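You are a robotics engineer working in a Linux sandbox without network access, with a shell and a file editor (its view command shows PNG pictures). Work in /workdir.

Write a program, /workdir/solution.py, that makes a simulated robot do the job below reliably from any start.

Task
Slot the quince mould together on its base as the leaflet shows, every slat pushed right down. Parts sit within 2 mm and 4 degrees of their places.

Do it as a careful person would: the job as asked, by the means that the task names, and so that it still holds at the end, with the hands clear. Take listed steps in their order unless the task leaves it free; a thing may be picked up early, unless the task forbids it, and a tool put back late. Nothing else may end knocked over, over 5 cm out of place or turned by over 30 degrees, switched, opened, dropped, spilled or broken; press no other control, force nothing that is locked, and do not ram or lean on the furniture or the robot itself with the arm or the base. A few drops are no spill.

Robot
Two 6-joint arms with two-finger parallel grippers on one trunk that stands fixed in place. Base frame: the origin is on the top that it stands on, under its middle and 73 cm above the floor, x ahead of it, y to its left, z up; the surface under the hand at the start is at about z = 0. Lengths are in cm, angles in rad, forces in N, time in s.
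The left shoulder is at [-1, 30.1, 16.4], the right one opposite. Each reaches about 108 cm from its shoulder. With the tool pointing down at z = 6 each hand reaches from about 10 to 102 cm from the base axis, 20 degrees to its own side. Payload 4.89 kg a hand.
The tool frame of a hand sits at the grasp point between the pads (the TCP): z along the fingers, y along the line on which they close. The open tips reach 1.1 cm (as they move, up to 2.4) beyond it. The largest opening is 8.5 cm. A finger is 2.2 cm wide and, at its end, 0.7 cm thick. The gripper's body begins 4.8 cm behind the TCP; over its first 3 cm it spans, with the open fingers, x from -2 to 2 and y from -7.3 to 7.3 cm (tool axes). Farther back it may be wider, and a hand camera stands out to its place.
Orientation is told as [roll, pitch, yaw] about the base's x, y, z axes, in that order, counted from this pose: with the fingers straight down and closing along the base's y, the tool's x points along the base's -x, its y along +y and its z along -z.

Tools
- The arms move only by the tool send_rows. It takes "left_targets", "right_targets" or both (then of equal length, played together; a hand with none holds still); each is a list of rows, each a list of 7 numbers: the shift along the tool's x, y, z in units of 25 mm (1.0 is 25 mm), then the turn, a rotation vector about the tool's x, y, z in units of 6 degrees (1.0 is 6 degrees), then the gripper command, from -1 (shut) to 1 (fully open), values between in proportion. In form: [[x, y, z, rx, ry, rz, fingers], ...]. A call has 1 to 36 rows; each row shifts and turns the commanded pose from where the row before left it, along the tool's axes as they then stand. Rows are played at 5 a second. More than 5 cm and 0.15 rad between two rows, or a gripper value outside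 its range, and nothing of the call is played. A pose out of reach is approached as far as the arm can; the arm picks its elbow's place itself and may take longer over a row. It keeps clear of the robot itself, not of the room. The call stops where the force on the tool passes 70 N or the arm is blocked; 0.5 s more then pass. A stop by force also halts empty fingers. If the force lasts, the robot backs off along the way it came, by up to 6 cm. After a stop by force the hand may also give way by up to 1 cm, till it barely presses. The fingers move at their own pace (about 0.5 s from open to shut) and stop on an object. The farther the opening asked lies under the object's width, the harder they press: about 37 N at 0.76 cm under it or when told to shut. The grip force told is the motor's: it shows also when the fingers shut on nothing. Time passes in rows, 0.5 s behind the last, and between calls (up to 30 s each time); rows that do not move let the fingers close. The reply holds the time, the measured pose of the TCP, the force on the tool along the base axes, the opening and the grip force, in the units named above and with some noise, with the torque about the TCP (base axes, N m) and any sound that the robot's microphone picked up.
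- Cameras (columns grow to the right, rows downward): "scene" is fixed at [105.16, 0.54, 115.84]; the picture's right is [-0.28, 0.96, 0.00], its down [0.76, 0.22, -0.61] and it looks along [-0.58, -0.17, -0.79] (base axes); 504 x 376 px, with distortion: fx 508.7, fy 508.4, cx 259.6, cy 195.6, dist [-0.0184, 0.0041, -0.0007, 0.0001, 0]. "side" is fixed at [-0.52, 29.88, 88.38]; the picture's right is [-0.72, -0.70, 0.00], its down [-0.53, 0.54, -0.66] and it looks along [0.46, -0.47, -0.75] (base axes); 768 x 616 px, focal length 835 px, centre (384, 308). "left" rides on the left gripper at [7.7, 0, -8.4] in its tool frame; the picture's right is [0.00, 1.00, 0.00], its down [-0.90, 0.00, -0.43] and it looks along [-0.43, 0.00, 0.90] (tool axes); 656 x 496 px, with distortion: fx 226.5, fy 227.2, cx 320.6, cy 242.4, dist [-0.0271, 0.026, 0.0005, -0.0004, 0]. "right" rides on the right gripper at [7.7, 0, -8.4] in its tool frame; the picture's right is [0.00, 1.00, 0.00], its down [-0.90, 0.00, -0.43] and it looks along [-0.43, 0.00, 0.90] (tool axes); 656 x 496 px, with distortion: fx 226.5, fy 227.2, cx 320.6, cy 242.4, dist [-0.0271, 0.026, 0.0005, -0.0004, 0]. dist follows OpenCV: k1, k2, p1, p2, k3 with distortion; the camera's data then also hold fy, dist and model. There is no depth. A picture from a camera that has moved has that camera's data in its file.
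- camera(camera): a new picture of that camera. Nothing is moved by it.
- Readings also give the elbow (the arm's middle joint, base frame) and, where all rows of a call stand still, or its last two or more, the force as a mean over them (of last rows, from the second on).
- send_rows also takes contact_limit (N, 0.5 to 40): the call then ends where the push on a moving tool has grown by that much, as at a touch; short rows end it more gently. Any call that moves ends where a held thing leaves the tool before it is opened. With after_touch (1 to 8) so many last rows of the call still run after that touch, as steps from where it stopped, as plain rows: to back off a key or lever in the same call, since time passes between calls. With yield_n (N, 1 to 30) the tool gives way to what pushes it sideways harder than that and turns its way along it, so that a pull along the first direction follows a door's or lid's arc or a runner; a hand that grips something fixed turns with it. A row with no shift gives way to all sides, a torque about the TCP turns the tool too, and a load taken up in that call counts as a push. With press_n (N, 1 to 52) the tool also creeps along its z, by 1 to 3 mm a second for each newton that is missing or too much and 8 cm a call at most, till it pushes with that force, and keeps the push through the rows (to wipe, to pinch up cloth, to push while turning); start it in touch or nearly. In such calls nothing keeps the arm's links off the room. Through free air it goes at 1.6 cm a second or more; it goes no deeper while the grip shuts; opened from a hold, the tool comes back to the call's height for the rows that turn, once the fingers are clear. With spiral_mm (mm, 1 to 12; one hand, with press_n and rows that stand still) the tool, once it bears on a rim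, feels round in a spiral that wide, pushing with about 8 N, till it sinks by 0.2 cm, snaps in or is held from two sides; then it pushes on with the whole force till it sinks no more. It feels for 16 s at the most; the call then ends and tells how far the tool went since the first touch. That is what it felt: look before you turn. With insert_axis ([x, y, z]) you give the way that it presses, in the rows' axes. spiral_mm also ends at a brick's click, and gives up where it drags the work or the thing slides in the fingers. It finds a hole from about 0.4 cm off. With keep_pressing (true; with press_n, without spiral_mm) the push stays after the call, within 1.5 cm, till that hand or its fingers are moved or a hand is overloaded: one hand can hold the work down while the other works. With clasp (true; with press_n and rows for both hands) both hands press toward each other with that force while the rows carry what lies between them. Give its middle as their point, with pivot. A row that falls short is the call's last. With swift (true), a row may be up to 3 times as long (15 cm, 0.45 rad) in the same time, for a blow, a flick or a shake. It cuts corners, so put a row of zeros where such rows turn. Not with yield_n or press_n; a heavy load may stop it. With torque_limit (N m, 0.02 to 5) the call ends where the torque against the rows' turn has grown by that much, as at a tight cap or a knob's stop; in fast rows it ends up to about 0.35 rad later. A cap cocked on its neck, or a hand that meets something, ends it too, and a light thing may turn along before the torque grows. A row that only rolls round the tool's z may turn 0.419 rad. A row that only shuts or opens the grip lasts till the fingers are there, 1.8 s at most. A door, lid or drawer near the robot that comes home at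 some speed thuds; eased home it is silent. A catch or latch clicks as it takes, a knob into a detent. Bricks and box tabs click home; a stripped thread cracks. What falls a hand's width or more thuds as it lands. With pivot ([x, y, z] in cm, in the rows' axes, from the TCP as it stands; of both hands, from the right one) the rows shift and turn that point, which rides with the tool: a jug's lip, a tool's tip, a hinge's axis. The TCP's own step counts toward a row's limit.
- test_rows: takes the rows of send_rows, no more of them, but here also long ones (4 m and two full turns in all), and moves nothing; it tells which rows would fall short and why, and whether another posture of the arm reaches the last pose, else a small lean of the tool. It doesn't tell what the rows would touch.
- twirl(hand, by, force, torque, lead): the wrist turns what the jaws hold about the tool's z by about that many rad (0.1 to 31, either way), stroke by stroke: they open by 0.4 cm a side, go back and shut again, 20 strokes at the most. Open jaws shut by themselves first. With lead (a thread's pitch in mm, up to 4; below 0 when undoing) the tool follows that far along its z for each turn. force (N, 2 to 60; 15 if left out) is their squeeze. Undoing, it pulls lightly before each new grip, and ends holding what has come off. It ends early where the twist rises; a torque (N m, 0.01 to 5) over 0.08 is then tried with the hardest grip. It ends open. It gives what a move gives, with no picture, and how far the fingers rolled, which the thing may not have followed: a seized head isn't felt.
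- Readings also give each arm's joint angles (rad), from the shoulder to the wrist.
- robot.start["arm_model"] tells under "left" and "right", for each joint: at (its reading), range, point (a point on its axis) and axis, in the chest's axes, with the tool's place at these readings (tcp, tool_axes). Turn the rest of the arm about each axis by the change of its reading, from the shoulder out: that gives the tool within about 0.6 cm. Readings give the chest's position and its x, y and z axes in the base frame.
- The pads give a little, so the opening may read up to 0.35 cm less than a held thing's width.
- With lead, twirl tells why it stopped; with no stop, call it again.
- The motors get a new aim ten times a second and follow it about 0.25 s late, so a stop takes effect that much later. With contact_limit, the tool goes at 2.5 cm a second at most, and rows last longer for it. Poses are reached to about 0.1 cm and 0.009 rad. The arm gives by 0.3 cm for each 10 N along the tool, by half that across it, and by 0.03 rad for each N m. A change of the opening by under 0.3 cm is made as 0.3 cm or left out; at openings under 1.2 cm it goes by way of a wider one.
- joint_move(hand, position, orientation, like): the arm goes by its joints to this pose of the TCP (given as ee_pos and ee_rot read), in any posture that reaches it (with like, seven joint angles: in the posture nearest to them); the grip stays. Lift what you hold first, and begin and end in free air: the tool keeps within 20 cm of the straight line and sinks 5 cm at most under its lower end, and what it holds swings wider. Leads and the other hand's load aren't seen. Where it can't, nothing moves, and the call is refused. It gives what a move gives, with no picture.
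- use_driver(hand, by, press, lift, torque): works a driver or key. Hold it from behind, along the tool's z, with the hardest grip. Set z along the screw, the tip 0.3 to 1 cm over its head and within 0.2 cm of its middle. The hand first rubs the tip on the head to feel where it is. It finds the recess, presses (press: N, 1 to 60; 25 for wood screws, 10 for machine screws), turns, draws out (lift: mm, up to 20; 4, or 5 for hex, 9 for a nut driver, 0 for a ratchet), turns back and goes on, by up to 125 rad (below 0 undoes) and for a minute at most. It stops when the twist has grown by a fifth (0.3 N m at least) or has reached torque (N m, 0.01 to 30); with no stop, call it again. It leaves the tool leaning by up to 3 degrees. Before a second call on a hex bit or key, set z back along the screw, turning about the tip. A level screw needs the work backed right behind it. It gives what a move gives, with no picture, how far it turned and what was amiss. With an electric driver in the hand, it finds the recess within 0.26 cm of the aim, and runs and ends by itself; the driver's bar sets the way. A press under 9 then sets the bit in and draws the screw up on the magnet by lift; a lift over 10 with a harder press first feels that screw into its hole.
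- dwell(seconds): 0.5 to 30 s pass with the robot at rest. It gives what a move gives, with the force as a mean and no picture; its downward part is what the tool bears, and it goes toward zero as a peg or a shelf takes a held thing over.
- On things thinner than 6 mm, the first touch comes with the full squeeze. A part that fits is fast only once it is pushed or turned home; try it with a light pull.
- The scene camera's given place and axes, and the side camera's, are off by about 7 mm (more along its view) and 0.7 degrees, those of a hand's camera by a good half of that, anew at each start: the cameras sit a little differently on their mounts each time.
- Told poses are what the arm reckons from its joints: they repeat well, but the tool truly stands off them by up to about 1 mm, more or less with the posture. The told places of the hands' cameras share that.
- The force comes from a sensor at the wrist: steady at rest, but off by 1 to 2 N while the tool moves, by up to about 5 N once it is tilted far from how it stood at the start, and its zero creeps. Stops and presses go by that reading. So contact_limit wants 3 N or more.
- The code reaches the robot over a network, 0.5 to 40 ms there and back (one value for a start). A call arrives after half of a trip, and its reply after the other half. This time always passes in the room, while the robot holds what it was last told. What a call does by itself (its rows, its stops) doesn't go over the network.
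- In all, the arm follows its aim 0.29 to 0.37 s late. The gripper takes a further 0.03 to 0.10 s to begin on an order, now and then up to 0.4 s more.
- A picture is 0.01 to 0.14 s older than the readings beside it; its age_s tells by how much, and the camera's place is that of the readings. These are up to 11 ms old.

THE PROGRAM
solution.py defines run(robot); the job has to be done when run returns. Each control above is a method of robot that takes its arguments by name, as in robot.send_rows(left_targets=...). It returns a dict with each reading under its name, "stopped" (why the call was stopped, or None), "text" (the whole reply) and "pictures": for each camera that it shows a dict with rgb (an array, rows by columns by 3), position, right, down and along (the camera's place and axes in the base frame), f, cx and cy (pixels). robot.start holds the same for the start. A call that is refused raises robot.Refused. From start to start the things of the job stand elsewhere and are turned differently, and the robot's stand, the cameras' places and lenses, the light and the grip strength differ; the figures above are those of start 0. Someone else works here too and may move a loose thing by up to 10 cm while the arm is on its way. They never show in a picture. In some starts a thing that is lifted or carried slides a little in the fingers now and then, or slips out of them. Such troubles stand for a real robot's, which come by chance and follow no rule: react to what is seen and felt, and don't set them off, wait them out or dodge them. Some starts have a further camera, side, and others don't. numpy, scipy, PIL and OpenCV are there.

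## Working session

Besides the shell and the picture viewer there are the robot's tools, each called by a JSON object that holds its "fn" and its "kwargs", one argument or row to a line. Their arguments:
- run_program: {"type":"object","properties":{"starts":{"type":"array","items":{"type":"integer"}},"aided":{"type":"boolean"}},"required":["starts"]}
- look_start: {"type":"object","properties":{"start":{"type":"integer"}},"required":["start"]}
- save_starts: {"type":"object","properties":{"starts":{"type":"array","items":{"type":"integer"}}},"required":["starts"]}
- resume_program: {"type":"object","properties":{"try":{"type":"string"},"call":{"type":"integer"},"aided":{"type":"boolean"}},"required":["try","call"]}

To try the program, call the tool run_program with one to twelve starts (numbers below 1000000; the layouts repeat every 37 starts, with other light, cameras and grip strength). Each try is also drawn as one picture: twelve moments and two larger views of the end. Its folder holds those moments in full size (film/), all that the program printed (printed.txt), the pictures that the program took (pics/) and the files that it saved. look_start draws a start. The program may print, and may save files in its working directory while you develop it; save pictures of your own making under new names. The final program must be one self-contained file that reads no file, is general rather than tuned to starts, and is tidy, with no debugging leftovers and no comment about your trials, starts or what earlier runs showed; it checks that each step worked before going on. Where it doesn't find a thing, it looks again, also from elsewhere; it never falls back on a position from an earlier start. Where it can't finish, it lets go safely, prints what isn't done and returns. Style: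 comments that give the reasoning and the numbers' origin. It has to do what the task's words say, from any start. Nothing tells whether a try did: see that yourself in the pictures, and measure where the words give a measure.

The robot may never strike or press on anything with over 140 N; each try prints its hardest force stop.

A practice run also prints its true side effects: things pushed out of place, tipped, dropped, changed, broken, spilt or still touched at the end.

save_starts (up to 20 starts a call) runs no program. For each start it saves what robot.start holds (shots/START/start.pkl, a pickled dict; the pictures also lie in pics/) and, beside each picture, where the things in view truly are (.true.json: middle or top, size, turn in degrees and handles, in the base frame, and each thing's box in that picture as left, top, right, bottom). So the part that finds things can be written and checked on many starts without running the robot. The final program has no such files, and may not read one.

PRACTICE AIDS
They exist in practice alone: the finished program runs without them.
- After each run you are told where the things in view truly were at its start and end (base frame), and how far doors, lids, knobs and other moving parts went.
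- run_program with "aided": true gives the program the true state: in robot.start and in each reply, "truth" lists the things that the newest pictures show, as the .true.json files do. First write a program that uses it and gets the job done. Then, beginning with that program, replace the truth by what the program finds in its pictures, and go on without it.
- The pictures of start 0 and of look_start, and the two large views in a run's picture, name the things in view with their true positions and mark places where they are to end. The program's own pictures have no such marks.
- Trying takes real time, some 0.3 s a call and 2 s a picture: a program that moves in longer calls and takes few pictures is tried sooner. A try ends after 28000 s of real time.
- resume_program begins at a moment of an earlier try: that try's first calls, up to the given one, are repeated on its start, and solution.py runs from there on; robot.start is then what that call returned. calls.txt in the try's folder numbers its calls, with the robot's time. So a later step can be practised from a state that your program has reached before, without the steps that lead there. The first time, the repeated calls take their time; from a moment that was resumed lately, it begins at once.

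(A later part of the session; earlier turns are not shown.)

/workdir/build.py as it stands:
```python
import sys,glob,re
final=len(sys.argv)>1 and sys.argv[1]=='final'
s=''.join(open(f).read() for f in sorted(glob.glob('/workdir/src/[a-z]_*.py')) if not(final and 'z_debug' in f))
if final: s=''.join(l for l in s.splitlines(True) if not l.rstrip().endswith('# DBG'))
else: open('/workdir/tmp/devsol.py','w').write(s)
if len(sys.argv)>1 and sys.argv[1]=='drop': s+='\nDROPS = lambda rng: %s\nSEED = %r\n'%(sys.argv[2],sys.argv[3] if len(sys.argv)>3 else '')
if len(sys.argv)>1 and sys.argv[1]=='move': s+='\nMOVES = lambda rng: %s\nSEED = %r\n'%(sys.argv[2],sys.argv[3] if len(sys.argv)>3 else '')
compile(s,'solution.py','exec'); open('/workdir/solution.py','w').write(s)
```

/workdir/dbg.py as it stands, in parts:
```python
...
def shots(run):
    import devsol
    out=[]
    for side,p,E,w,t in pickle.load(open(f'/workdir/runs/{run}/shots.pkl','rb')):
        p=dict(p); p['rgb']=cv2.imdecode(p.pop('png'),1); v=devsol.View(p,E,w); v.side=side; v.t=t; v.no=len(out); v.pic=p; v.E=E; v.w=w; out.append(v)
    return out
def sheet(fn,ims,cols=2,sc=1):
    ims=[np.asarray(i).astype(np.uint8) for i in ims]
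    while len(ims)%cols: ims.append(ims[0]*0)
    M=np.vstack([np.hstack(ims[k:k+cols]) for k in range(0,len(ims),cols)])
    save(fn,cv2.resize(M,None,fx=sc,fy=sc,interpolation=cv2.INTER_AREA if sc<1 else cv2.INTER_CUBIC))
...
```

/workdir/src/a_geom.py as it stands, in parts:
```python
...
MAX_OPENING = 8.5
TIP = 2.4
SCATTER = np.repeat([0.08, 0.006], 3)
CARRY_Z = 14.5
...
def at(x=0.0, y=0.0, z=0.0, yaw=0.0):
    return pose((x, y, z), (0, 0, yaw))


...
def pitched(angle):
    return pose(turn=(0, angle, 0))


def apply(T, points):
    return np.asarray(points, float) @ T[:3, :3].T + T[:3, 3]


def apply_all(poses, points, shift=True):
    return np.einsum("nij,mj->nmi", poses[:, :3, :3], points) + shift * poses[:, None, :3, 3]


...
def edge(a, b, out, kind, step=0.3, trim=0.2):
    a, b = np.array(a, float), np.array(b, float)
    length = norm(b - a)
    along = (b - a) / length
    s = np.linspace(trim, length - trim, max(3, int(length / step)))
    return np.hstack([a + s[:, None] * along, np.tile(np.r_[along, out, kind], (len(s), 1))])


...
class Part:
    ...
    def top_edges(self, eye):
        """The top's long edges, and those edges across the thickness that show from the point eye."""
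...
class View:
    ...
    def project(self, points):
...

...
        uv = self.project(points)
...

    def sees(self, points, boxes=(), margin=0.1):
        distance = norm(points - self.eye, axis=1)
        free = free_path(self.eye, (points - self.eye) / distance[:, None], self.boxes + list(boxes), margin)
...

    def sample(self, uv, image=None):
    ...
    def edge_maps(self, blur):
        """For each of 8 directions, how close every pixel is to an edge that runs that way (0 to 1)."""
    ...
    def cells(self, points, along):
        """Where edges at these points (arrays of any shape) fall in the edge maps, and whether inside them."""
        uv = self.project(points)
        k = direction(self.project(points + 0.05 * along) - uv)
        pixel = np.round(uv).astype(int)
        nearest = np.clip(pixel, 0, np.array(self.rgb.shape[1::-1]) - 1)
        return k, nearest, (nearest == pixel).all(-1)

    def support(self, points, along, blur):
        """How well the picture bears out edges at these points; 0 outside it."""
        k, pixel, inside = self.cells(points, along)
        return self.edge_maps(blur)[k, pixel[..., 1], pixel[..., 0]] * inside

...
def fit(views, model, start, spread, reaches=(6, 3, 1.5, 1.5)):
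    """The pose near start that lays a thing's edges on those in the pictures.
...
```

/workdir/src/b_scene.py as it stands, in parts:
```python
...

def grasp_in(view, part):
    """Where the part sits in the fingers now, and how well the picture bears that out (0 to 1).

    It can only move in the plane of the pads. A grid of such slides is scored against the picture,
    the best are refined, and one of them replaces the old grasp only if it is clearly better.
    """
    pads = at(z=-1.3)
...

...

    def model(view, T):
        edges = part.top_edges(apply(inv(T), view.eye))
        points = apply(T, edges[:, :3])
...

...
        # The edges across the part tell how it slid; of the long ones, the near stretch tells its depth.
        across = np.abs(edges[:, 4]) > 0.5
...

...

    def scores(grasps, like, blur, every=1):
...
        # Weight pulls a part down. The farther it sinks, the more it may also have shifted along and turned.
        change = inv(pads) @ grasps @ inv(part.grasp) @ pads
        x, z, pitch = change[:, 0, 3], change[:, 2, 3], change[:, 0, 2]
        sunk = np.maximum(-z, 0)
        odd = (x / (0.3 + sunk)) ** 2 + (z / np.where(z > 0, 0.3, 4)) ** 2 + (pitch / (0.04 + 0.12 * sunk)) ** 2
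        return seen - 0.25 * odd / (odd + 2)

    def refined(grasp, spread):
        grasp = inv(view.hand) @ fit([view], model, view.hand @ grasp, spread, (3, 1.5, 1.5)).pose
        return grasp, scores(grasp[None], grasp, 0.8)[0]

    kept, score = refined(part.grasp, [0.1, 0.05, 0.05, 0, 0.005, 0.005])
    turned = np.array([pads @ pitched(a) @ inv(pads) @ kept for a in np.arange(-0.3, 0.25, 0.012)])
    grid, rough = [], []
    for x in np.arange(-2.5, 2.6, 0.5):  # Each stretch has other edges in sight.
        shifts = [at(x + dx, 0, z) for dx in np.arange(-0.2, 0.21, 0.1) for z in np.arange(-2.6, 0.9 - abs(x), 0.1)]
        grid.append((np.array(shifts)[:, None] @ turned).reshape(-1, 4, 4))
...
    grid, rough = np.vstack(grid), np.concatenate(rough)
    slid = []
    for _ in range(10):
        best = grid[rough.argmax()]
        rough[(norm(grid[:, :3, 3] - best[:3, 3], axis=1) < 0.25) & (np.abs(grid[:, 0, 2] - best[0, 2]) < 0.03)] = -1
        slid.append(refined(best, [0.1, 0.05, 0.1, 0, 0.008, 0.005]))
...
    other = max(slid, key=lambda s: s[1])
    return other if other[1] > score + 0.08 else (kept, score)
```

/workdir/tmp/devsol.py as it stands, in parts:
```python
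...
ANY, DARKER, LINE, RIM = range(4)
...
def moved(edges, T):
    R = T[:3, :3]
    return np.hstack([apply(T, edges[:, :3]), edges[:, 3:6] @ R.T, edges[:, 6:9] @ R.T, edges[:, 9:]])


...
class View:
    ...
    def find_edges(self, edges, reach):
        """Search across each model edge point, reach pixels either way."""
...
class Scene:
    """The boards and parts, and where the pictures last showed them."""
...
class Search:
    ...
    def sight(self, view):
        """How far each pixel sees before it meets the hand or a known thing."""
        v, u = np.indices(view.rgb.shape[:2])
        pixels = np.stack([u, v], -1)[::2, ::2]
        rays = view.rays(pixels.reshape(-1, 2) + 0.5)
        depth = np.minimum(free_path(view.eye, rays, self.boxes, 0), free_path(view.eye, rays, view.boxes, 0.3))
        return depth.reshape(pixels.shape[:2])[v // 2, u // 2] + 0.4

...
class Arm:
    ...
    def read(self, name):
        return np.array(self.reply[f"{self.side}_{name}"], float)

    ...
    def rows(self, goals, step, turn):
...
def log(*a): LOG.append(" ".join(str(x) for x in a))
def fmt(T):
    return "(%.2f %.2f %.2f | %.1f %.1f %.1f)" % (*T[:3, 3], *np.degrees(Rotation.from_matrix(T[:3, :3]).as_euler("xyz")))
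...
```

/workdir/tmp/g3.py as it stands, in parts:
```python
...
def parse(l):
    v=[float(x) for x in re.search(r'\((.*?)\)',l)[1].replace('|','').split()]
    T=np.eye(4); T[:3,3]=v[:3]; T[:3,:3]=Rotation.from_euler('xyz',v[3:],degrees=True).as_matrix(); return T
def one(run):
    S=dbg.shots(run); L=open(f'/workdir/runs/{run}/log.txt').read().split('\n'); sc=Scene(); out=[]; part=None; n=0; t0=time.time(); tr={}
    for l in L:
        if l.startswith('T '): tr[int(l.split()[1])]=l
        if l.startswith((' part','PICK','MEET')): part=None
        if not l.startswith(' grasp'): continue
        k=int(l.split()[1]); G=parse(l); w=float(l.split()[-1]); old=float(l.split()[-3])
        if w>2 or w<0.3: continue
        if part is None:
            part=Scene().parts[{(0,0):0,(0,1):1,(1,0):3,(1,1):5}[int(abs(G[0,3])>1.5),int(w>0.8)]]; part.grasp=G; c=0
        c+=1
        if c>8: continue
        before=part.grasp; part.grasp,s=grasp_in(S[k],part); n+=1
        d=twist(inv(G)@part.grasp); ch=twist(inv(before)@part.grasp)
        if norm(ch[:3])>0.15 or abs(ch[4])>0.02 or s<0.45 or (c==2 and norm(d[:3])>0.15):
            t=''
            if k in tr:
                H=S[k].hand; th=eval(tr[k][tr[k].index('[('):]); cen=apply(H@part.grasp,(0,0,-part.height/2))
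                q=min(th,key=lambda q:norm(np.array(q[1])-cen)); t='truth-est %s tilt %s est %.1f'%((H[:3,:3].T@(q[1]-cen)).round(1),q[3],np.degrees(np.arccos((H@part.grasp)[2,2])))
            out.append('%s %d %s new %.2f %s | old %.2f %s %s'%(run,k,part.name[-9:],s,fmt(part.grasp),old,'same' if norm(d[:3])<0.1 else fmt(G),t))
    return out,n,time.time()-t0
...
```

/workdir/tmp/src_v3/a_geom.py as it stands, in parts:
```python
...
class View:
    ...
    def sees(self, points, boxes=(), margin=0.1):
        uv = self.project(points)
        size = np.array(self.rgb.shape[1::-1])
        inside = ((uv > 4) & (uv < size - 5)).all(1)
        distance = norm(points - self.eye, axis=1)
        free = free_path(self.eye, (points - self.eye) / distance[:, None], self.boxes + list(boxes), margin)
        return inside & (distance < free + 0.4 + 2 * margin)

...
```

```bash
cd /workdir && cp src/b_scene.py tmp/b_scene_half.py && python3 - <<'EOF'
s=open('src/b_scene.py').read()
i=s.index('def grasp_in')
s=s[:i]+'''def grasp_in(view, part):
    """Where the part sits in the fingers now, and how well the picture bears that out (0 to 1).

    It can only move in the plane of the pads. A grid of such slides is scored against the picture,
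    the best are refined, and one of them replaces the old grasp only if it is clearly better.
    """
    pads = at(z=-1.3)
    eye = apply(inv(view.hand), view.eye)

    def in_sight(points):
        # The camera looks along the gap between the fingers. The gripper's body ends the view at x = -2, z = 5.3.
        x, z = points[..., 0], points[..., 2]
        return (np.abs(x) > 1.5) & ((z - eye[2]) * (-2 - eye[0]) < (5.3 - eye[2]) * (x - eye[0]))

    def model(view, T):
        edges = part.top_edges(apply(inv(T), view.eye))
        points = apply(T, edges[:, :3])
        return edges[view.frames(points) & in_sight(apply(inv(view.hand), points))]

    def worth(edges):
        # The edges across the part tell how it slid; of the long ones, the near stretch tells its depth.
        across = np.abs(edges[:, 4]) > 0.5
        return across, np.where(across, 1, norm(apply(part.grasp, edges[:, :3]) - eye, axis=1) ** -2)

    across, weight = worth(model(view, view.hand @ part.grasp))
    totals = weight[~across].sum(), max(across.sum(), 2 * int(part.thickness / 0.12))

    def scores(grasps, like, blur, every=1):
        edges = part.top_edges(apply(inv(like), eye))
        edges = edges[(np.abs(edges[:, 4]) > 0.5) | (np.arange(len(edges)) % every == 0)]
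        across, weight = worth(edges)
        weight *= np.where(across, 0.5 / totals[1], 0.5 * every / totals[0])
        points = apply_all(grasps, edges[:, :3])
        k, pixel, inside = view.cells(apply(view.hand, points), apply_all(view.hand @ grasps, edges[:, 3:6], False))
        # An edge that is out of sight counts as much as plain wood with its grain: 0.3.
        seen = 0.3 + ((view.edge_maps(blur)[k, pixel[..., 1], pixel[..., 0]] - 0.3) * (inside & in_sight(points))) @ weight
        # Weight pulls a part down. The farther it sinks, the more it may also have shifted along and turned.
        change = inv(pads) @ grasps @ inv(part.grasp) @ pads
        x, z, pitch = change[:, 0, 3], change[:, 2, 3], change[:, 0, 2]
        sunk = np.maximum(-z, 0)
        odd = (x / (0.3 + sunk)) ** 2 + (z / np.where(z > 0, 0.3, 4)) ** 2 + (pitch / (0.04 + 0.12 * sunk)) ** 2
        return seen - 0.25 * odd / (odd + 2)

    def refined(grasp, spread):
        grasp = inv(view.hand) @ fit([view], model, view.hand @ grasp, spread, (3, 1.5, 1.5)).pose
        return grasp, scores(grasp[None], grasp, 0.8)[0]

    kept, score = refined(part.grasp, [0.1, 0.05, 0.05, 0, 0.005, 0.005])
    turned = np.array([pads @ pitched(a) @ inv(pads) @ kept for a in np.arange(-0.3, 0.25, 0.012)])
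    grid, rough = [], []
    for x in np.arange(-2.5, 2.6, 0.5):  # Each stretch has other edges in sight.
        shifts = [at(x + dx, 0, z) for dx in np.arange(-0.2, 0.21, 0.1) for z in np.arange(-2.6, 0.9 - abs(x), 0.1)]
        grid.append((np.array(shifts)[:, None] @ turned).reshape(-1, 4, 4))
        rough.append(scores(grid[-1], at(x, 0, -abs(x)) @ kept, 1.5, every=4))
    grid, rough = np.vstack(grid), np.concatenate(rough)
    slid = []
    for _ in range(10):
        best = grid[rough.argmax()]
        rough[(norm(grid[:, :3, 3] - best[:3, 3], axis=1) < 0.25) & (np.abs(grid[:, 0, 2] - best[0, 2]) < 0.03)] = -1
        slid.append(refined(best, [0.1, 0.05, 0.1, 0, 0.008, 0.005]))
    grasp_in.all = [(kept, score)] + slid  # DBG
    other = max(slid, key=lambda s: s[1])
    return other if other[1] > score + 0.08 else (kept, score)
'''
open('src/b_scene.py','w').write(s)
import sys; sys.path.insert(0,'tmp'); from sub import sub
sub('a_geom.py','''    def sees(self, points, boxes=(), margin=0.1):
        uv = self.project(points)
        size = np.array(self.rgb.shape[1::-1])
        inside = ((uv > 4) & (uv < size - 5)).all(1)
        distance''','''    def frames(self, points):
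        uv = self.project(points)
        return ((uv > 4) & (uv < np.array(self.rgb.shape[1::-1]) - 5)).all(1)

    def sees(self, points, boxes=(), margin=0.1):
        distance''')
sub('a_geom.py','return inside & (distance < free + 0.4 + 2 * margin)','return self.frames(points) & (distance < free + 0.4 + 2 * margin)')
EOF
grep -n "support" src/*.py; python3 build.py; time python3 tmp/g3.py 024 014_start6 021_start8 2>&1 | cut -c1-230 | head -80
```

```text
src/a_geom.py:369:    def support(self, points, along, blur):
014_start6 37 thin slat new 0.66 (-2.67 0.03 0.31 | -0.1 -2.3 0.1) | old 0.80 (-2.86 0.04 0.13 | -0.1 -4.7 -0.0) truth-est [-0.1 -0.2 -0.2] tilt 6 est 2.2
014_start6 45 thin slat new 0.63 (-3.23 0.04 -0.42 | -0.1 -13.4 -0.0) | old 0.79 (-3.00 0.04 -0.32 | -0.2 -10.3 0.1) truth-est [ 0.  -0.2  0. ] tilt 8 est 8.7
014_start6 53 thin slat new 0.81 (-3.23 0.03 -0.56 | -0.1 -14.8 -0.0) | old 0.90 (-3.00 0.07 -0.93 | -0.2 -9.8 0.4) truth-est [-0.  -0.2 -0. ] tilt 5 est 4.6
021_start8 75 side rail new 0.25 (-0.16 0.07 -1.69 | -0.0 -3.9 0.3) | old 0.31 (-2.60 0.08 0.44 | 0.0 0.0 0.1) truth-est [-2.7 -0.2  2.4] tilt 2 est 3.7
021_start8 76 side rail new 0.23 (-0.16 0.07 -1.68 | -0.0 -3.9 0.3) | old 0.35 (-2.60 0.08 0.43 | 0.0 -0.1 0.1) truth-est [-2.8 -0.2  2.3] tilt 2 est 3.7
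021_start8 77 side rail new 0.24 (-0.15 0.07 -1.68 | -0.0 -3.9 0.3) | old 0.42 (-2.67 0.05 0.01 | 0.0 -0.2 0.0) truth-est [-2.8 -0.2  2.4] tilt 2 est 3.6
021_start8 78 side rail new 0.24 (-0.16 0.08 -1.67 | -0.0 -3.9 0.3) | old 0.36 (-2.67 0.05 0.01 | 0.0 -0.2 0.0) truth-est [-2.8 -0.2  2.4] tilt 2 est 3.7
021_start8 96  end slat new 0.59 (-2.47 0.01 0.51 | -0.2 0.2 -0.1) | old 0.83 (-2.69 0.01 0.28 | -0.2 -3.3 0.0) truth-est [-0.2  0.  -0.2] tilt 3 est 0.1
024_start37 15 ddle rail new 0.56 (-0.05 0.02 0.41 | -0.0 0.0 0.1) | old 0.58 same 
024_start37 22 side rail new 0.60 (-1.54 0.03 -0.79 | -0.2 4.4 0.1) | old 0.33 (-0.06 0.02 -0.28 | -0.2 0.1 0.0) 
024_start38 56  end slat new 0.76 (-2.84 0.05 0.12 | 0.1 -3.9 -0.0) | old 0.87 same 
024_start39 40 thin slat new 0.63 (-2.75 0.06 -1.08 | 0.2 11.0 -0.2) | old 0.76 (-2.64 0.05 0.41 | 0.2 0.0 -0.3) 
024_start39 41 thin slat new 0.58 (-2.75 0.05 -1.06 | 0.2 11.0 -0.1) | old 0.79 (-2.62 0.07 0.40 | 0.2 -0.1 0.0) 
024_start39 42 thin slat new 0.58 (-2.84 0.05 -1.22 | 0.2 9.6 -0.0) | old 0.81 (-2.62 0.07 0.39 | 0.2 -0.1 0.0) 
024_start40 22 side rail new 0.60 (-0.52 0.04 0.23 | -0.1 -0.3 0.0) | old 0.44 (0.05 -0.01 -0.29 | -0.1 -0.2 -0.2) 
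024_start40 62 ddle rail new 0.53 (0.06 -0.15 0.78 | -0.0 -0.4 0.2) | old 0.58 (0.04 0.02 0.64 | 0.0 0.0 0.0) 
024_start40 127  end slat new 0.73 (-2.45 0.04 0.47 | -0.1 -0.3 -0.1) | old 0.87 (-2.83 0.02 -0.03 | -0.1 -6.4 0.1) 
024_start43 17 ddle rail new 0.58 (-0.14 -0.01 -0.06 | 0.1 -0.1 -0.1) | old 0.59 (-0.11 0.04 0.35 | 0.1 -0.3 0.2) 
024_start43 46 thin slat new 0.65 (-2.72 0.06 -1.77 | -0.4 8.4 0.2) | old 0.84 (-2.66 0.05 -0.25 | -0.4 -3.5 0.0) 
024_start44 35 thin slat new 0.65 (-2.61 0.07 0.26 | -0.0 -1.3 0.3) | old 0.66 (-2.54 0.06 0.43 | 0.0 -0.2 0.2) 
024_start44 36 thin slat new 0.81 (-2.61 0.06 0.26 | -0.0 -1.4 0.2) | old 0.83 (-2.53 0.06 0.42 | 0.0 -0.2 0.2) 
024_start46 15 ddle rail new 0.63 (-0.04 0.04 0.29 | -0.1 -0.7 0.2) | old 0.67 same 
024_start46 35 thin slat new 0.66 (-2.51 0.05 0.44 | -0.2 0.1 0.2) | old 0.83 (-2.72 0.05 0.08 | -0.2 -1.8 0.2) 
024_start46 62  end slat new 0.61 (-2.52 0.03 0.48 | 0.2 0.1 0.2) | old 0.74 (-2.73 0.03 0.14 | 0.2 -2.0 -0.0) 
375 looks 2.108120222091675 s each
real	6m50.799s
user	12m37.633s
sys	0m30.494s
```

```bash
cd /workdir && cat > tmp/g4.py <<'EOF'
import sys; sys.path.insert(0,'/workdir'); import dbg,numpy as np,cv2
from devsol import *
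ims=[]
def G(x,y,z,p): return at(x,y,z)@pitched(np.radians(p))
cases=(('024_start39',39,3,[G(-2.62,.05,.41,0)]),('024_start39',40,3,[G(-2.64,.05,.41,0),G(-2.75,.06,-1.08,11)]),('024_start43',46,3,[G(-2.66,.05,-.25,-3.5),G(-2.72,.06,-1.77,8.4)]),
 ('024_start40',127,5,[G(-2.83,.02,-.03,-6.4),G(-2.45,.04,.47,-.3)]),('021_start8',96,5,[G(-2.69,.01,.28,-3.3),G(-2.47,.01,.51,.2)]),('024_start46',35,3,[G(-2.72,.05,.08,-1.8),G(-2.51,.05,.44,.1)]),('014_start6',37,3,[G(-2.86,.04,.13,-4.7),G(-2.67,.03,.31,-2.3)]),('014_start6',53,3,[G(-3,.07,-.93,-9.8),G(-3.23,.03,-.56,-14.8)]))
for run,k,pi,gs in cases:
    v=dbg.shots(run)[k]; p=Scene().parts[pi]
    S=6
    im=cv2.resize((255*(v.rgb/255)**0.6).astype(np.uint8),None,fx=S,fy=S,interpolation=cv2.INTER_CUBIC)
    for g,c,s in zip(gs,((255,0,0),(0,255,255)),(-1,1)):
        T=v.hand@g
        for x in (-7.5,7.5):
            uv=(v.project(apply(T,[(x,s*0.35,0),(x,s*.7,0)]))+.5)*S-.5
            cv2.line(im,tuple(uv[0].round().astype(int)),tuple(uv[1].round().astype(int)),c,1)
    u=int(v.project(apply(v.hand@gs[0],[(7.5,0,0)]))[0,0]*S)
    u2=int(v.project(apply(v.hand@gs[0],[(-7.5,0,0)]))[0,0]*S)
    print(run,k,v.project(apply(v.hand@gs[0],[(7.5,0,0),(-7.5,0,0)])).ravel())
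    ims.append(np.vstack([im[55*S:150*S,u-120:u+120],im[400*S:496*S,u2-120:u2+120]]))
dbg.sheet('/workdir/tmp/a.png',ims,8,1)
EOF
python3 tmp/g4.py
```

```text
024_start39 39 [319.837 397.223 321.449   2.079]
024_start39 40 [319.838 396.99  321.454   0.808]
024_start43 46 [324.337 379.781 327.69   29.054]
024_start40 127 [322.846 376.031 323.767  50.361]
021_start8 96 [318.709 392.916 315.473  38.319]
024_start46 35 [316.155 382.434 312.884  20.595]
014_start6 37 [334.901 382.235 344.416  17.878]
014_start6 53 [335.133 372.391 340.673  38.598]
```

View /workdir/tmp/a.png

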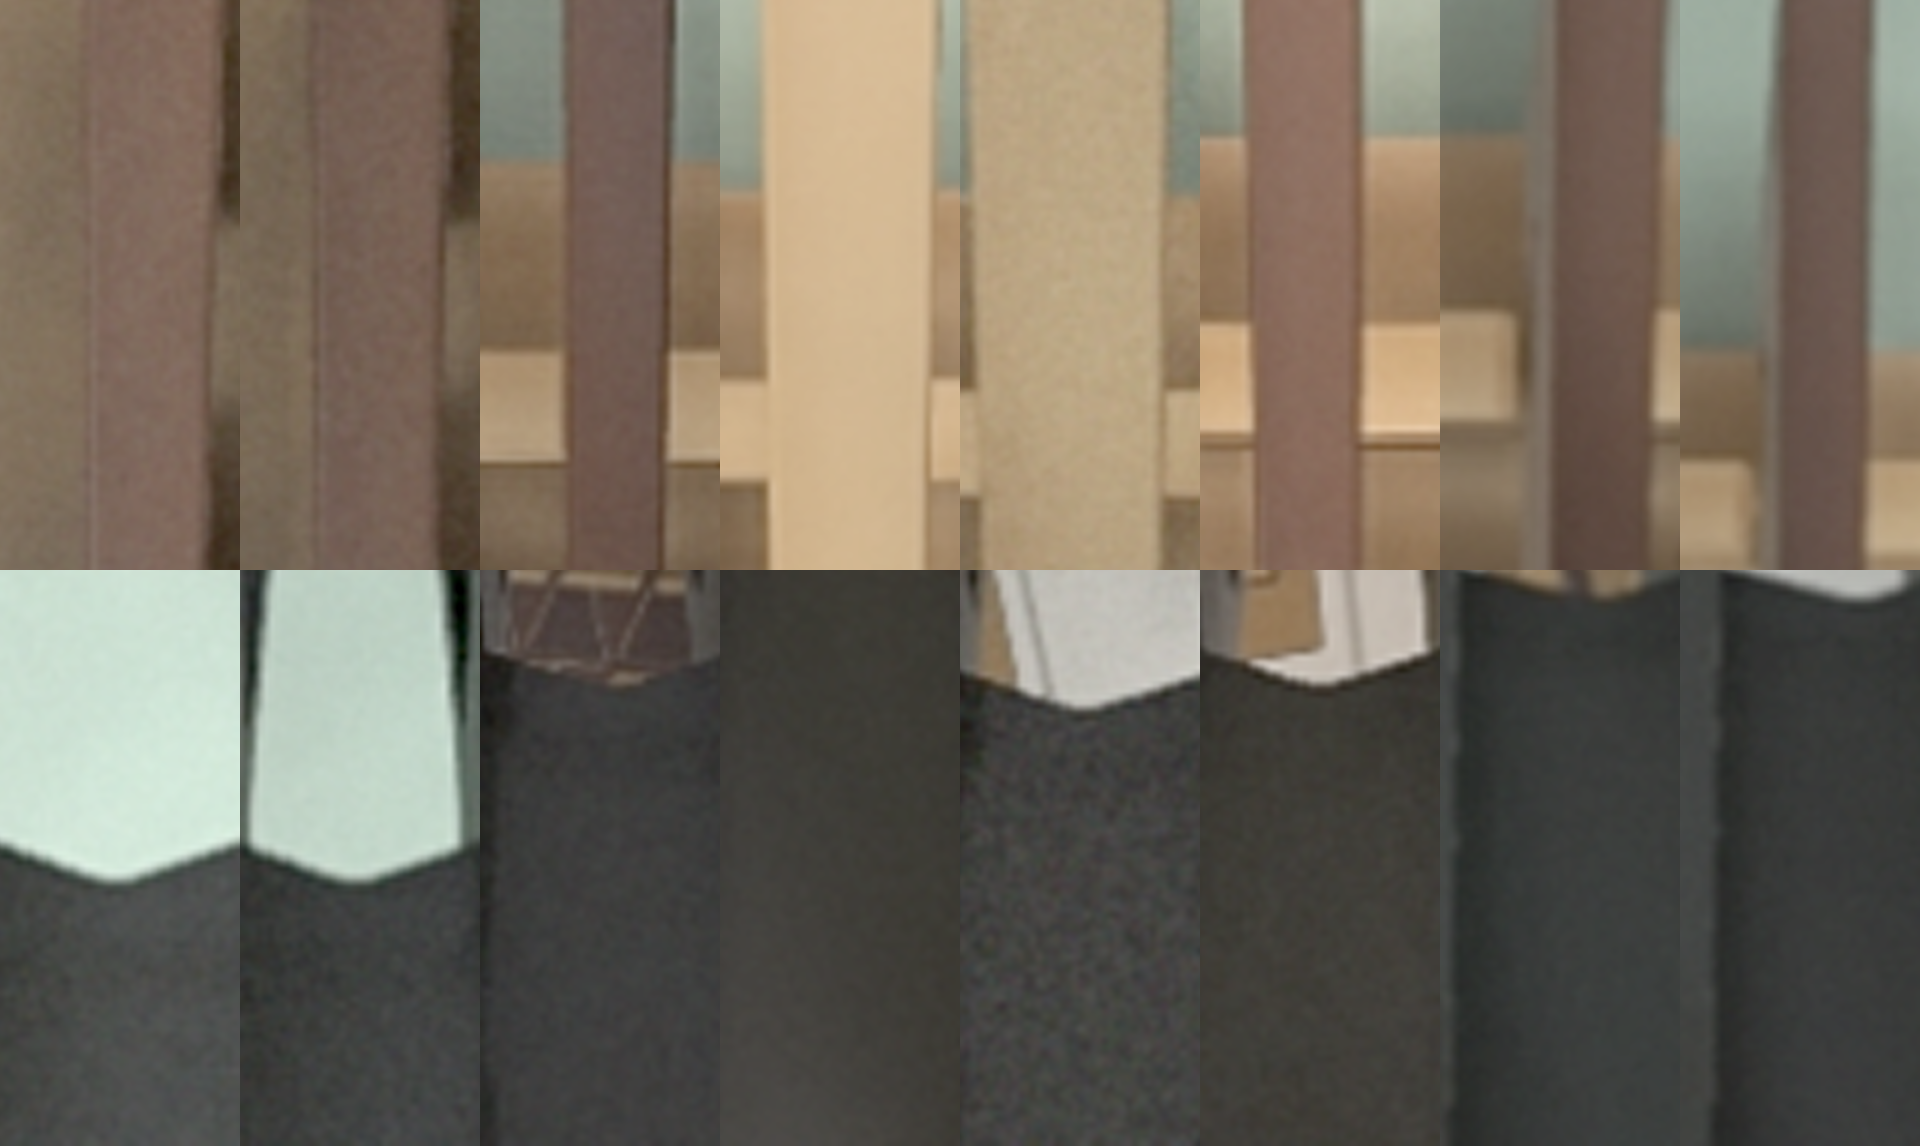

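```bash
cd /workdir && sed -i 's/im\[55\*S:150\*S,u-120:u+120\],im\[400\*S:496\*S,u2-120:u2+120\]/im[0:75*S,u2-120:u2+120],im[325*S:425*S,u-120:u+120]/' tmp/g4.py && python3 tmp/g4.py >/dev/null
```

```text
(no output)
```

View /workdir/tmp/a.png

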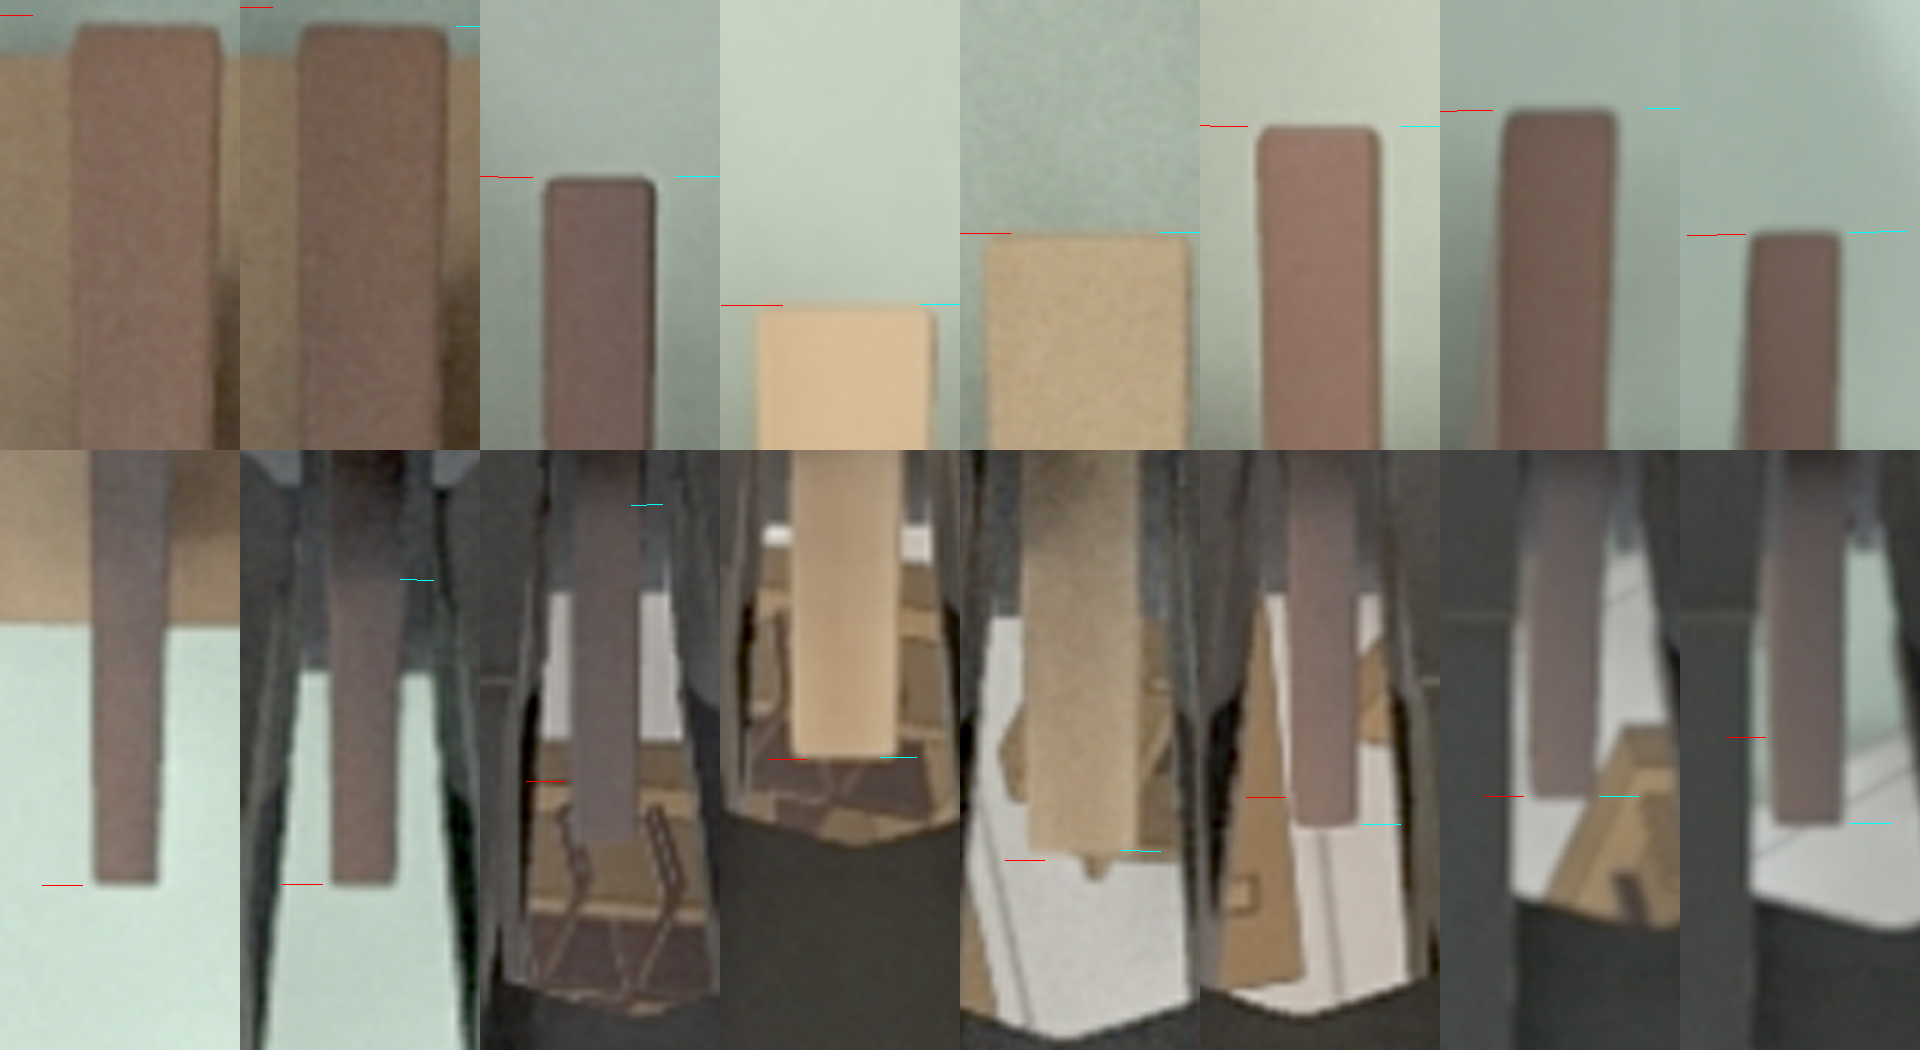

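```bash
cd /workdir && cat > tmp/g5.py <<'EOF'
import sys,time; sys.path.insert(0,'/workdir'); import dbg,numpy as np,cv2
from devsol import *
def G(x,y,z,p): return at(x,y,z)@pitched(np.radians(p))
cases=(('024_start39',40,3,G(-2.62,.05,.41,0),[G(-2.64,.05,.41,0),G(-2.75,.06,-1.08,11)]),('024_start43',46,3,G(-2.6,.05,.45,0),[G(-2.66,.05,-.25,-3.5),G(-2.72,.06,-1.77,8.4)]),
 ('024_start40',127,5,G(-2.55,.04,.47,0),[G(-2.83,.02,-.03,-6.4),G(-2.45,.04,.47,-.3)]),('021_start8',96,5,G(-2.55,.01,.5,0),[G(-2.69,.01,.28,-3.3),G(-2.47,.01,.51,.2)]),('024_start46',35,3,G(-2.6,.05,.45,0),[G(-2.72,.05,.08,-1.8),G(-2.51,.05,.44,.1)]),('014_start6',37,3,G(-2.7,.04,.52,0),[G(-2.86,.04,.13,-4.7),G(-2.67,.03,.31,-2.3)]))
for run,k,pi,g0,gs in cases:
    v=dbg.shots(run)[k]; p=Scene().parts[pi]; p.grasp=g0
    t=time.time(); grasp_in(v,p); print(run,k,round(time.time()-t,2))
    for g,s in grasp_in.all[:1]+sorted(grasp_in.all[1:],key=lambda s:-s[1])[:4]: print('   ',fmt(g),round(s,2))
    for g in gs:
        T=v.hand@g; out=[]
        for x in (-7,-6,-5,-4,-3,-2,-1,0,5,6,7):
            e=np.array([[x,s*p.thickness/2,0,1,0,0,0,s,0,ANY] for s in (-1,1)])
            E=moved(e,T); tg,ac,f=v.find_edges(E,3); out.append(np.sum((tg-v.project(E[:,:3]))*ac))
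        print('  width excess px',fmt(g),np.round(out,1))
EOF
python3 tmp/g5.py
```

```text
024_start39 40 0.8
    (-2.62 0.06 0.40 | -0.0 0.0 -0.2) 0.57
    (-2.61 0.05 0.39 | -0.0 -0.0 -0.2) 0.66
    (-2.79 0.06 -1.13 | -0.0 10.4 -0.2) 0.63
    (-3.16 0.09 -1.64 | -0.0 4.8 -0.3) 0.61
    (-2.89 0.07 -1.29 | -0.0 8.8 -0.3) 0.61
  width excess px (-2.64 0.05 0.41 | 0.0 0.0 0.0) [-0.1  0.8 -0.8 -0.1 -2.1 -2.4 -0.4  0.8 -1.1 -1.5 -1.3]
  width excess px (-2.75 0.06 -1.08 | 0.0 11.0 0.0) [0.4 1.5 0.7 2.  0.8 0.6 1.2 2.9 1.6 1.8 2. ]
024_start43 46 0.78
    (-2.60 0.05 0.44 | -0.0 0.0 -0.1) 0.24
    (-2.73 0.07 -1.80 | 0.0 8.3 0.2) 0.65
    (-2.82 0.07 -1.96 | 0.0 6.5 0.2) 0.64
    (-2.60 0.06 -1.55 | 0.0 10.8 0.2) 0.62
    (-2.65 0.05 -0.53 | -0.0 -1.5 0.1) 0.56
  width excess px (-2.66 0.05 -0.25 | 0.0 -3.5 0.0) [-1.2 -0.9 -0.5 -1.4  1.3  0.3  0.3 -0.1 -1.2 -0.2  0.8]
  width excess px (-2.72 0.06 -1.77 | 0.0 8.4 0.0) [-1.  -0.3  0.5 -1.4  2.1  0.5  1.3  1.3  0.8  2.5  4.1]
024_start40 127 0.87
    (-2.44 0.04 0.49 | 0.0 -0.2 -0.1) 0.73
    (-2.79 0.02 0.02 | -0.0 -5.8 0.1) 0.77
    (-2.63 0.02 0.22 | -0.0 -3.3 0.0) 0.77
    (-2.45 0.04 0.49 | 0.0 -0.3 -0.1) 0.73
    (-2.96 0.03 -0.16 | -0.0 -8.2 0.0) 0.68
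  width excess px (-2.83 0.02 -0.03 | 0.0 -6.4 0.0) [-0.2  0.  -0.8  0.3  0.9  0.9  0.5 -0.1 -0.1  0.1  0.1]
  width excess px (-2.45 0.04 0.47 | 0.0 -0.3 0.0) [ 1.2 -3.2 -2.7 -1.7 -1.1 -1.8 -1.  -1.6 -0.1  0.4  0.6]
021_start8 96 0.89
    (-2.47 0.01 0.48 | 0.0 -0.1 -0.1) 0.47
    (-2.60 0.01 0.35 | 0.0 -1.8 -0.1) 0.62
    (-2.47 0.01 0.52 | -0.0 0.2 -0.1) 0.59
    (-2.67 -0.00 0.02 | 0.0 -0.9 -0.1) 0.59
    (-2.56 0.01 0.19 | -0.0 0.4 -0.1) 0.58
  width excess px (-2.69 0.01 0.28 | 0.0 -3.3 0.0) [-0.8 -0.9 -0.8  0.1  0.9  0.3  0.3 -0.5 -0.4 -0.4 -0.5]
  width excess px (-2.47 0.01 0.51 | 0.0 0.2 0.0) [-3.8 -3.  -1.9 -1.6 -0.7 -1.2 -1.2 -0.3 -0.1 -0.1 -0.1]
024_start46 35 0.78
    (-2.52 0.07 0.43 | 0.0 -0.1 -0.0) 0.72
    (-2.69 0.05 0.24 | -0.0 -2.3 0.1) 0.75
    (-2.52 0.07 0.42 | 0.0 -0.1 -0.0) 0.72
    (-2.84 0.05 0.10 | -0.0 -4.2 0.2) 0.7
    (-2.99 0.04 -0.04 | -0.0 -6.1 0.2) 0.68
  width excess px (-2.72 0.05 0.08 | 0.0 -1.8 0.0) [-1.1 -0.3 -1.2  0.1 -0.4 -0.2 -0.5 -0.6  0.4 -0.  -0.4]
  width excess px (-2.51 0.05 0.44 | 0.0 0.1 0.0) [-2.8 -1.6 -1.4 -2.2 -2.3 -0.9 -1.4  0.8 -0.4 -0.   1.4]
014_start6 37 0.78
    (-2.61 0.02 0.54 | -0.0 -0.2 0.1) 0.41
    (-2.67 0.03 0.31 | -0.0 -2.4 0.1) 0.66
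    (-2.99 0.04 0.02 | 0.0 -6.4 -0.1) 0.65
    (-2.84 0.03 0.15 | 0.0 -4.4 -0.0) 0.63
    (-2.51 0.02 0.47 | -0.0 -0.3 0.2) 0.62
  width excess px (-2.86 0.04 0.13 | 0.0 -4.7 0.0) [-0.8 -1.  -1.2 -0.7 -2.  -0.8 -0.4 -0.4  2.1 -0.3 -0.7]
  width excess px (-2.67 0.03 0.31 | 0.0 -2.3 0.0) [-2.  -1.9 -1.9 -0.5 -0.5 -0.8 -2.3 -1.   2.1 -0.1  2.7]
```

```bash
cd /workdir && cat > tmp/g6.py <<'EOF'
import sys,re,glob,os; sys.path.insert(0,'/workdir'); import dbg,numpy as np
from devsol import *
for d in sorted(glob.glob('/workdir/runs/02[134]*')):
    run=os.path.basename(d); S=dbg.shots(run); L=open(d+'/log.txt').read().split('\n'); rows=[]; nxt=False
    for l in L:
        if l.startswith(' part'): nxt=True
        if l.startswith(' grasp') and nxt:
            nxt=False
            v=[float(x) for x in re.search(r'\((.*?)\)',l)[1].replace('|','').split()]
            if v[0]<-2:
                V=S[int(l.split()[1])]; T=V.hand@at(*v[:3]); uv=V.project(apply(T,[(-7.5,0,0),(7.5,0,0)]))[:,1]
                rows.append((int(uv[0]),int(uv[1]-V.project(apply(V.hand,[(-2,0,5.45)]))[0,1])))
    print(run,rows[::3],end=' | ')
EOF
python3 tmp/g6.py
```

```text
021_start0 [(7, -38), (13, -34)] | 021_start1 [(36, -32), (48, -33)] | 021_start2 [(58, -20), (64, -15)] | 021_start3 [(37, -46), (39, -40)] | 021_start4 [(32, -20), (40, -19)] | 021_start6 [(12, -21), (15, -18)] | 021_start7 [(39, -36), (46, -32)] | 021_start8 [(34, -34), (35, -32)] | 023_start10 [(31, -32), (34, -31)] | 023_start12 [(21, -26), (24, -23)] | 023_start13 [(27, -47), (30, -47)] | 023_start15 [(47, -38), (51, -37)] | 023_start16 [(25, -49), (33, -50)] | 023_start9 [(50, -12), (49, -9)] | 024_start37 [] | 024_start38 [(13, -46), (14, -47)] | 024_start39 [(0, -62), (-2, -60)] | 024_start40 [(42, -14), (46, -12)]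 | 024_start41 [(35, -36), (26, -36)] | 024_start42 [(32, -17), (36, -15)] | 024_start43 [(6, -34), (12, -32)] | 024_start44 [(63, -20), (60, -20)] | 024_start45 [(10, -47), (8, -45)] | 024_start46 [(13, -33), (8, -33)] | 024_start47 [(41, -20), (45, -18)] | 024_start48 [(40, -42), (42, -41)] | 
```

```bash
cd /workdir && python3 - <<'EOF'
s=open('src/b_scene.py').read()
i=s.index('def grasp_in')
s=s[:i]+'''class Grasp:
    """Tells from a picture of the hand's own camera how the held part sits in the fingers.

    The camera looks along the part's top and through the gap between the fingers.
    Poses are in the hand's frame, unless they are called T.
    """

    def __init__(self, view, part):
        self.view, self.part = view, part
        self.eye = apply(inv(view.hand), view.eye)
        end, side = part.length / 2, part.thickness / 2
        self.beyond = np.vstack([edge((s * (end + 0.2), y, 0), (s * (end + 1.2), y, 0), (0, y / side, 0), ANY)
                                 for s in (-1, 1) for y in (-side, side)])
        edges = self.model(view, view.hand @ part.grasp)
        across = np.abs(edges[:, 4]) > 0.5
        self.long_total = self.nearness(edges[~across]).sum()
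        self.cross_total = max(across.sum(), 2 * int(part.thickness / 0.12))

    def in_sight(self, points):
        """Not between the pads, nor behind the gripper's body, whose rim shows at x = -2, z = 5.3."""
        x, z = points[..., 0] - self.eye[0], points[..., 2] - self.eye[2]
        return (np.abs(points[..., 0]) > 1.5) & (z * (-2 - self.eye[0]) < x * (5.3 - self.eye[2]))

    def model(self, view, T):
        edges = self.part.top_edges(apply(inv(T), view.eye))
        points = apply(T, edges[:, :3])
        return edges[view.frames(points) & self.in_sight(apply(inv(view.hand), points))]

    def nearness(self, edges):
        return norm(apply(self.part.grasp, edges[:, :3]) - self.eye, axis=1) ** -2

    def evidence(self, grasps, edges, blur):
        """0.7 on a sharp edge, -0.3 where there is none, and 0 out of sight."""
        points, hand = apply_all(grasps, edges[:, :3]), self.view.hand
        k, pixel, inside = self.view.cells(apply(hand, points), apply_all(hand @ grasps, edges[:, 3:6], False))
        return (self.view.edge_maps(blur)[k, pixel[..., 1], pixel[..., 0]] - 0.3) * (inside & self.in_sight(points))

    def scores(self, grasps, like, blur, every=1):
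        """The edges across the part tell how it slid, and the near stretch of the long ones tells its depth.
        A true end is told from a shadow's by the long edges stopping there."""
        edges = self.part.top_edges(apply(inv(like), self.eye))
        across = np.abs(edges[:, 4]) > 0.5
        long = edges[~across][::every]
        seen = self.evidence(grasps, long, blur) @ self.nearness(long) * every / self.long_total
        seen += self.evidence(grasps, edges[across], blur).sum(1) / self.cross_total
        seen -= np.maximum(self.evidence(grasps, self.beyond, blur), 0).mean(1)
        # Weight pulls a part down. The farther it sinks, the more it may also have shifted along and turned.
        change = inv(PADS) @ grasps @ inv(self.part.grasp) @ PADS
        x, z, pitch = change[:, 0, 3], change[:, 2, 3], change[:, 0, 2]
        sunk = np.maximum(-z, 0)
        odd = (x / (0.3 + sunk)) ** 2 + (z / np.where(z > 0, 0.3, 4)) ** 2 + (pitch / (0.04 + 0.12 * sunk)) ** 2
        return seen / 2 - 0.25 * odd / (odd + 2)

    def refined(self, grasp, spread=(0.1, 0.05, 0.05, 0, 0.005, 0.005)):
        hand = self.view.hand
        grasp = inv(hand) @ fit([self.view], self.model, hand @ grasp, spread, (3, 1.5, 1.5)).pose
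        return self.scores(grasp[None], grasp, 0.8)[0], grasp

    def best(self):
        """The part can only move in the plane of the pads. A grid of such slides is scored, the best
        are refined, and one of them replaces the old grasp only if it is clearly better."""
        score, kept = self.refined(self.part.grasp)
        turned = np.array([PADS @ pitched(a) @ inv(PADS) @ kept for a in np.arange(-0.3, 0.25, 0.012)])
        grid, rough = [], []
        for x in np.arange(-2.5, 2.6, 0.5):  # Each stretch has other edges in sight.
            shifts = [at(x + dx, 0, z) for dx in np.arange(-0.2, 0.21, 0.1) for z in np.arange(-2.6, 0.9 - abs(x), 0.1)]
            grid.append((np.array(shifts)[:, None] @ turned).reshape(-1, 4, 4))
            rough.append(self.scores(grid[-1], at(x, 0, -abs(x)) @ kept, 1.5, every=4))
        grid, rough = np.vstack(grid), np.concatenate(rough)
        found = [(score + 0.08, kept)]
        for _ in range(10):
            best = grid[rough.argmax()]
            rough[(norm(grid[:, :3, 3] - best[:3, 3], axis=1) < 0.25) & (np.abs(grid[:, 0, 2] - best[0, 2]) < 0.03)] = -1
            found.append(self.refined(best, (0.1, 0.05, 0.1, 0, 0.008, 0.005)))
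        self.all = found  # DBG
        return max(found, key=lambda option: option[0])[1]
'''
open('src/b_scene.py','w').write(s)
import sys; sys.path.insert(0,'tmp'); from sub import sub
sub('a_geom.py','((uv > 4) & (uv < np.array(self.rgb.shape[1::-1]) - 5)).all(1)','((uv > 2) & (uv < np.array(self.rgb.shape[1::-1]) - 3)).all(1)')
sub('a_geom.py','TIP = 2.4\n','TIP = 2.4\n')
sub('b_scene.py','class Grasp:','PADS = at(z=-1.3)\n\n\nclass Grasp:')
sub('a_geom.py','''    def support(self, points, along, blur):
        """How well the picture bears out edges at these points; 0 outside it."""
        k, pixel, inside = self.cells(points, along)
        return self.edge_maps(blur)[k, pixel[..., 1], pixel[..., 0]] * inside

''','')
s=open('src/z_debug.py').read()
s+='''

def grasp_in(view, part):
    g = Grasp(view, part); G = g.best(); grasp_in.all = [(T, s + 0.3) for s, T in g.all]
    return G, max(s for s, T in g.all) + 0.3 - 0.08 * (G is g.all[0][1])
'''
open('src/z_debug.py','w').write(s)
EOF
python3 build.py; python3 tmp/g5.py | grep -v width
```

```text
024_start39 40 1.14
    (-2.60 0.06 0.39 | -0.0 0.0 -0.2) 0.84
    (-2.60 0.05 0.39 | -0.0 -0.0 -0.2) 0.75
    (-2.76 0.05 0.23 | 0.0 -1.9 -0.2) 0.68
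    (-2.45 0.06 0.55 | -0.0 1.9 -0.2) 0.66
    (-2.81 0.06 -1.16 | -0.0 10.2 -0.2) 0.61
024_start43 46 1.1
    (-2.60 0.05 0.44 | -0.0 0.0 -0.1) 0.29
    (-2.76 0.07 -1.85 | 0.0 7.7 0.2) 0.63
    (-2.60 0.06 -1.55 | 0.0 10.8 0.2) 0.6
    (-2.90 0.04 0.22 | -0.0 -10.3 0.0) 0.57
    (-2.56 0.06 -1.54 | 0.0 13.1 0.2) 0.56
024_start40 127 1.2
    (-2.44 0.04 0.49 | 0.0 -0.2 -0.1) 0.81
    (-2.79 0.02 0.02 | -0.0 -5.8 0.1) 0.77
    (-2.63 0.02 0.22 | -0.0 -3.3 0.0) 0.77
    (-2.45 0.04 0.49 | 0.0 -0.3 -0.1) 0.73
    (-2.96 0.03 -0.16 | -0.0 -8.2 0.0) 0.68
021_start8 96 1.18
    (-2.47 0.01 0.48 | 0.0 -0.1 -0.1) 0.55
    (-2.60 0.01 0.35 | 0.0 -1.8 -0.1) 0.62
    (-2.47 0.01 0.52 | -0.0 0.2 -0.1) 0.59
    (-2.77 0.00 0.16 | -0.0 -4.2 0.0) 0.58
    (-2.71 0.00 0.06 | 0.0 -2.2 -0.0) 0.57
024_start46 35 1.11
    (-2.52 0.07 0.43 | 0.0 -0.1 -0.0) 0.71
    (-2.69 0.05 0.24 | -0.0 -2.3 0.1) 0.66
    (-2.52 0.07 0.42 | 0.0 -0.1 -0.0) 0.63
    (-2.84 0.05 0.10 | -0.0 -4.2 0.2) 0.63
    (-2.99 0.04 -0.04 | -0.0 -6.1 0.2) 0.61
014_start6 37 1.09
    (-2.61 0.02 0.54 | -0.0 -0.2 0.1) 0.49
    (-2.67 0.03 0.31 | -0.0 -2.4 0.1) 0.66
    (-2.99 0.04 0.02 | 0.0 -6.4 -0.1) 0.65
    (-2.84 0.03 0.15 | 0.0 -4.4 -0.0) 0.63
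    (-2.51 0.02 0.47 | -0.0 -0.3 0.2) 0.62
```

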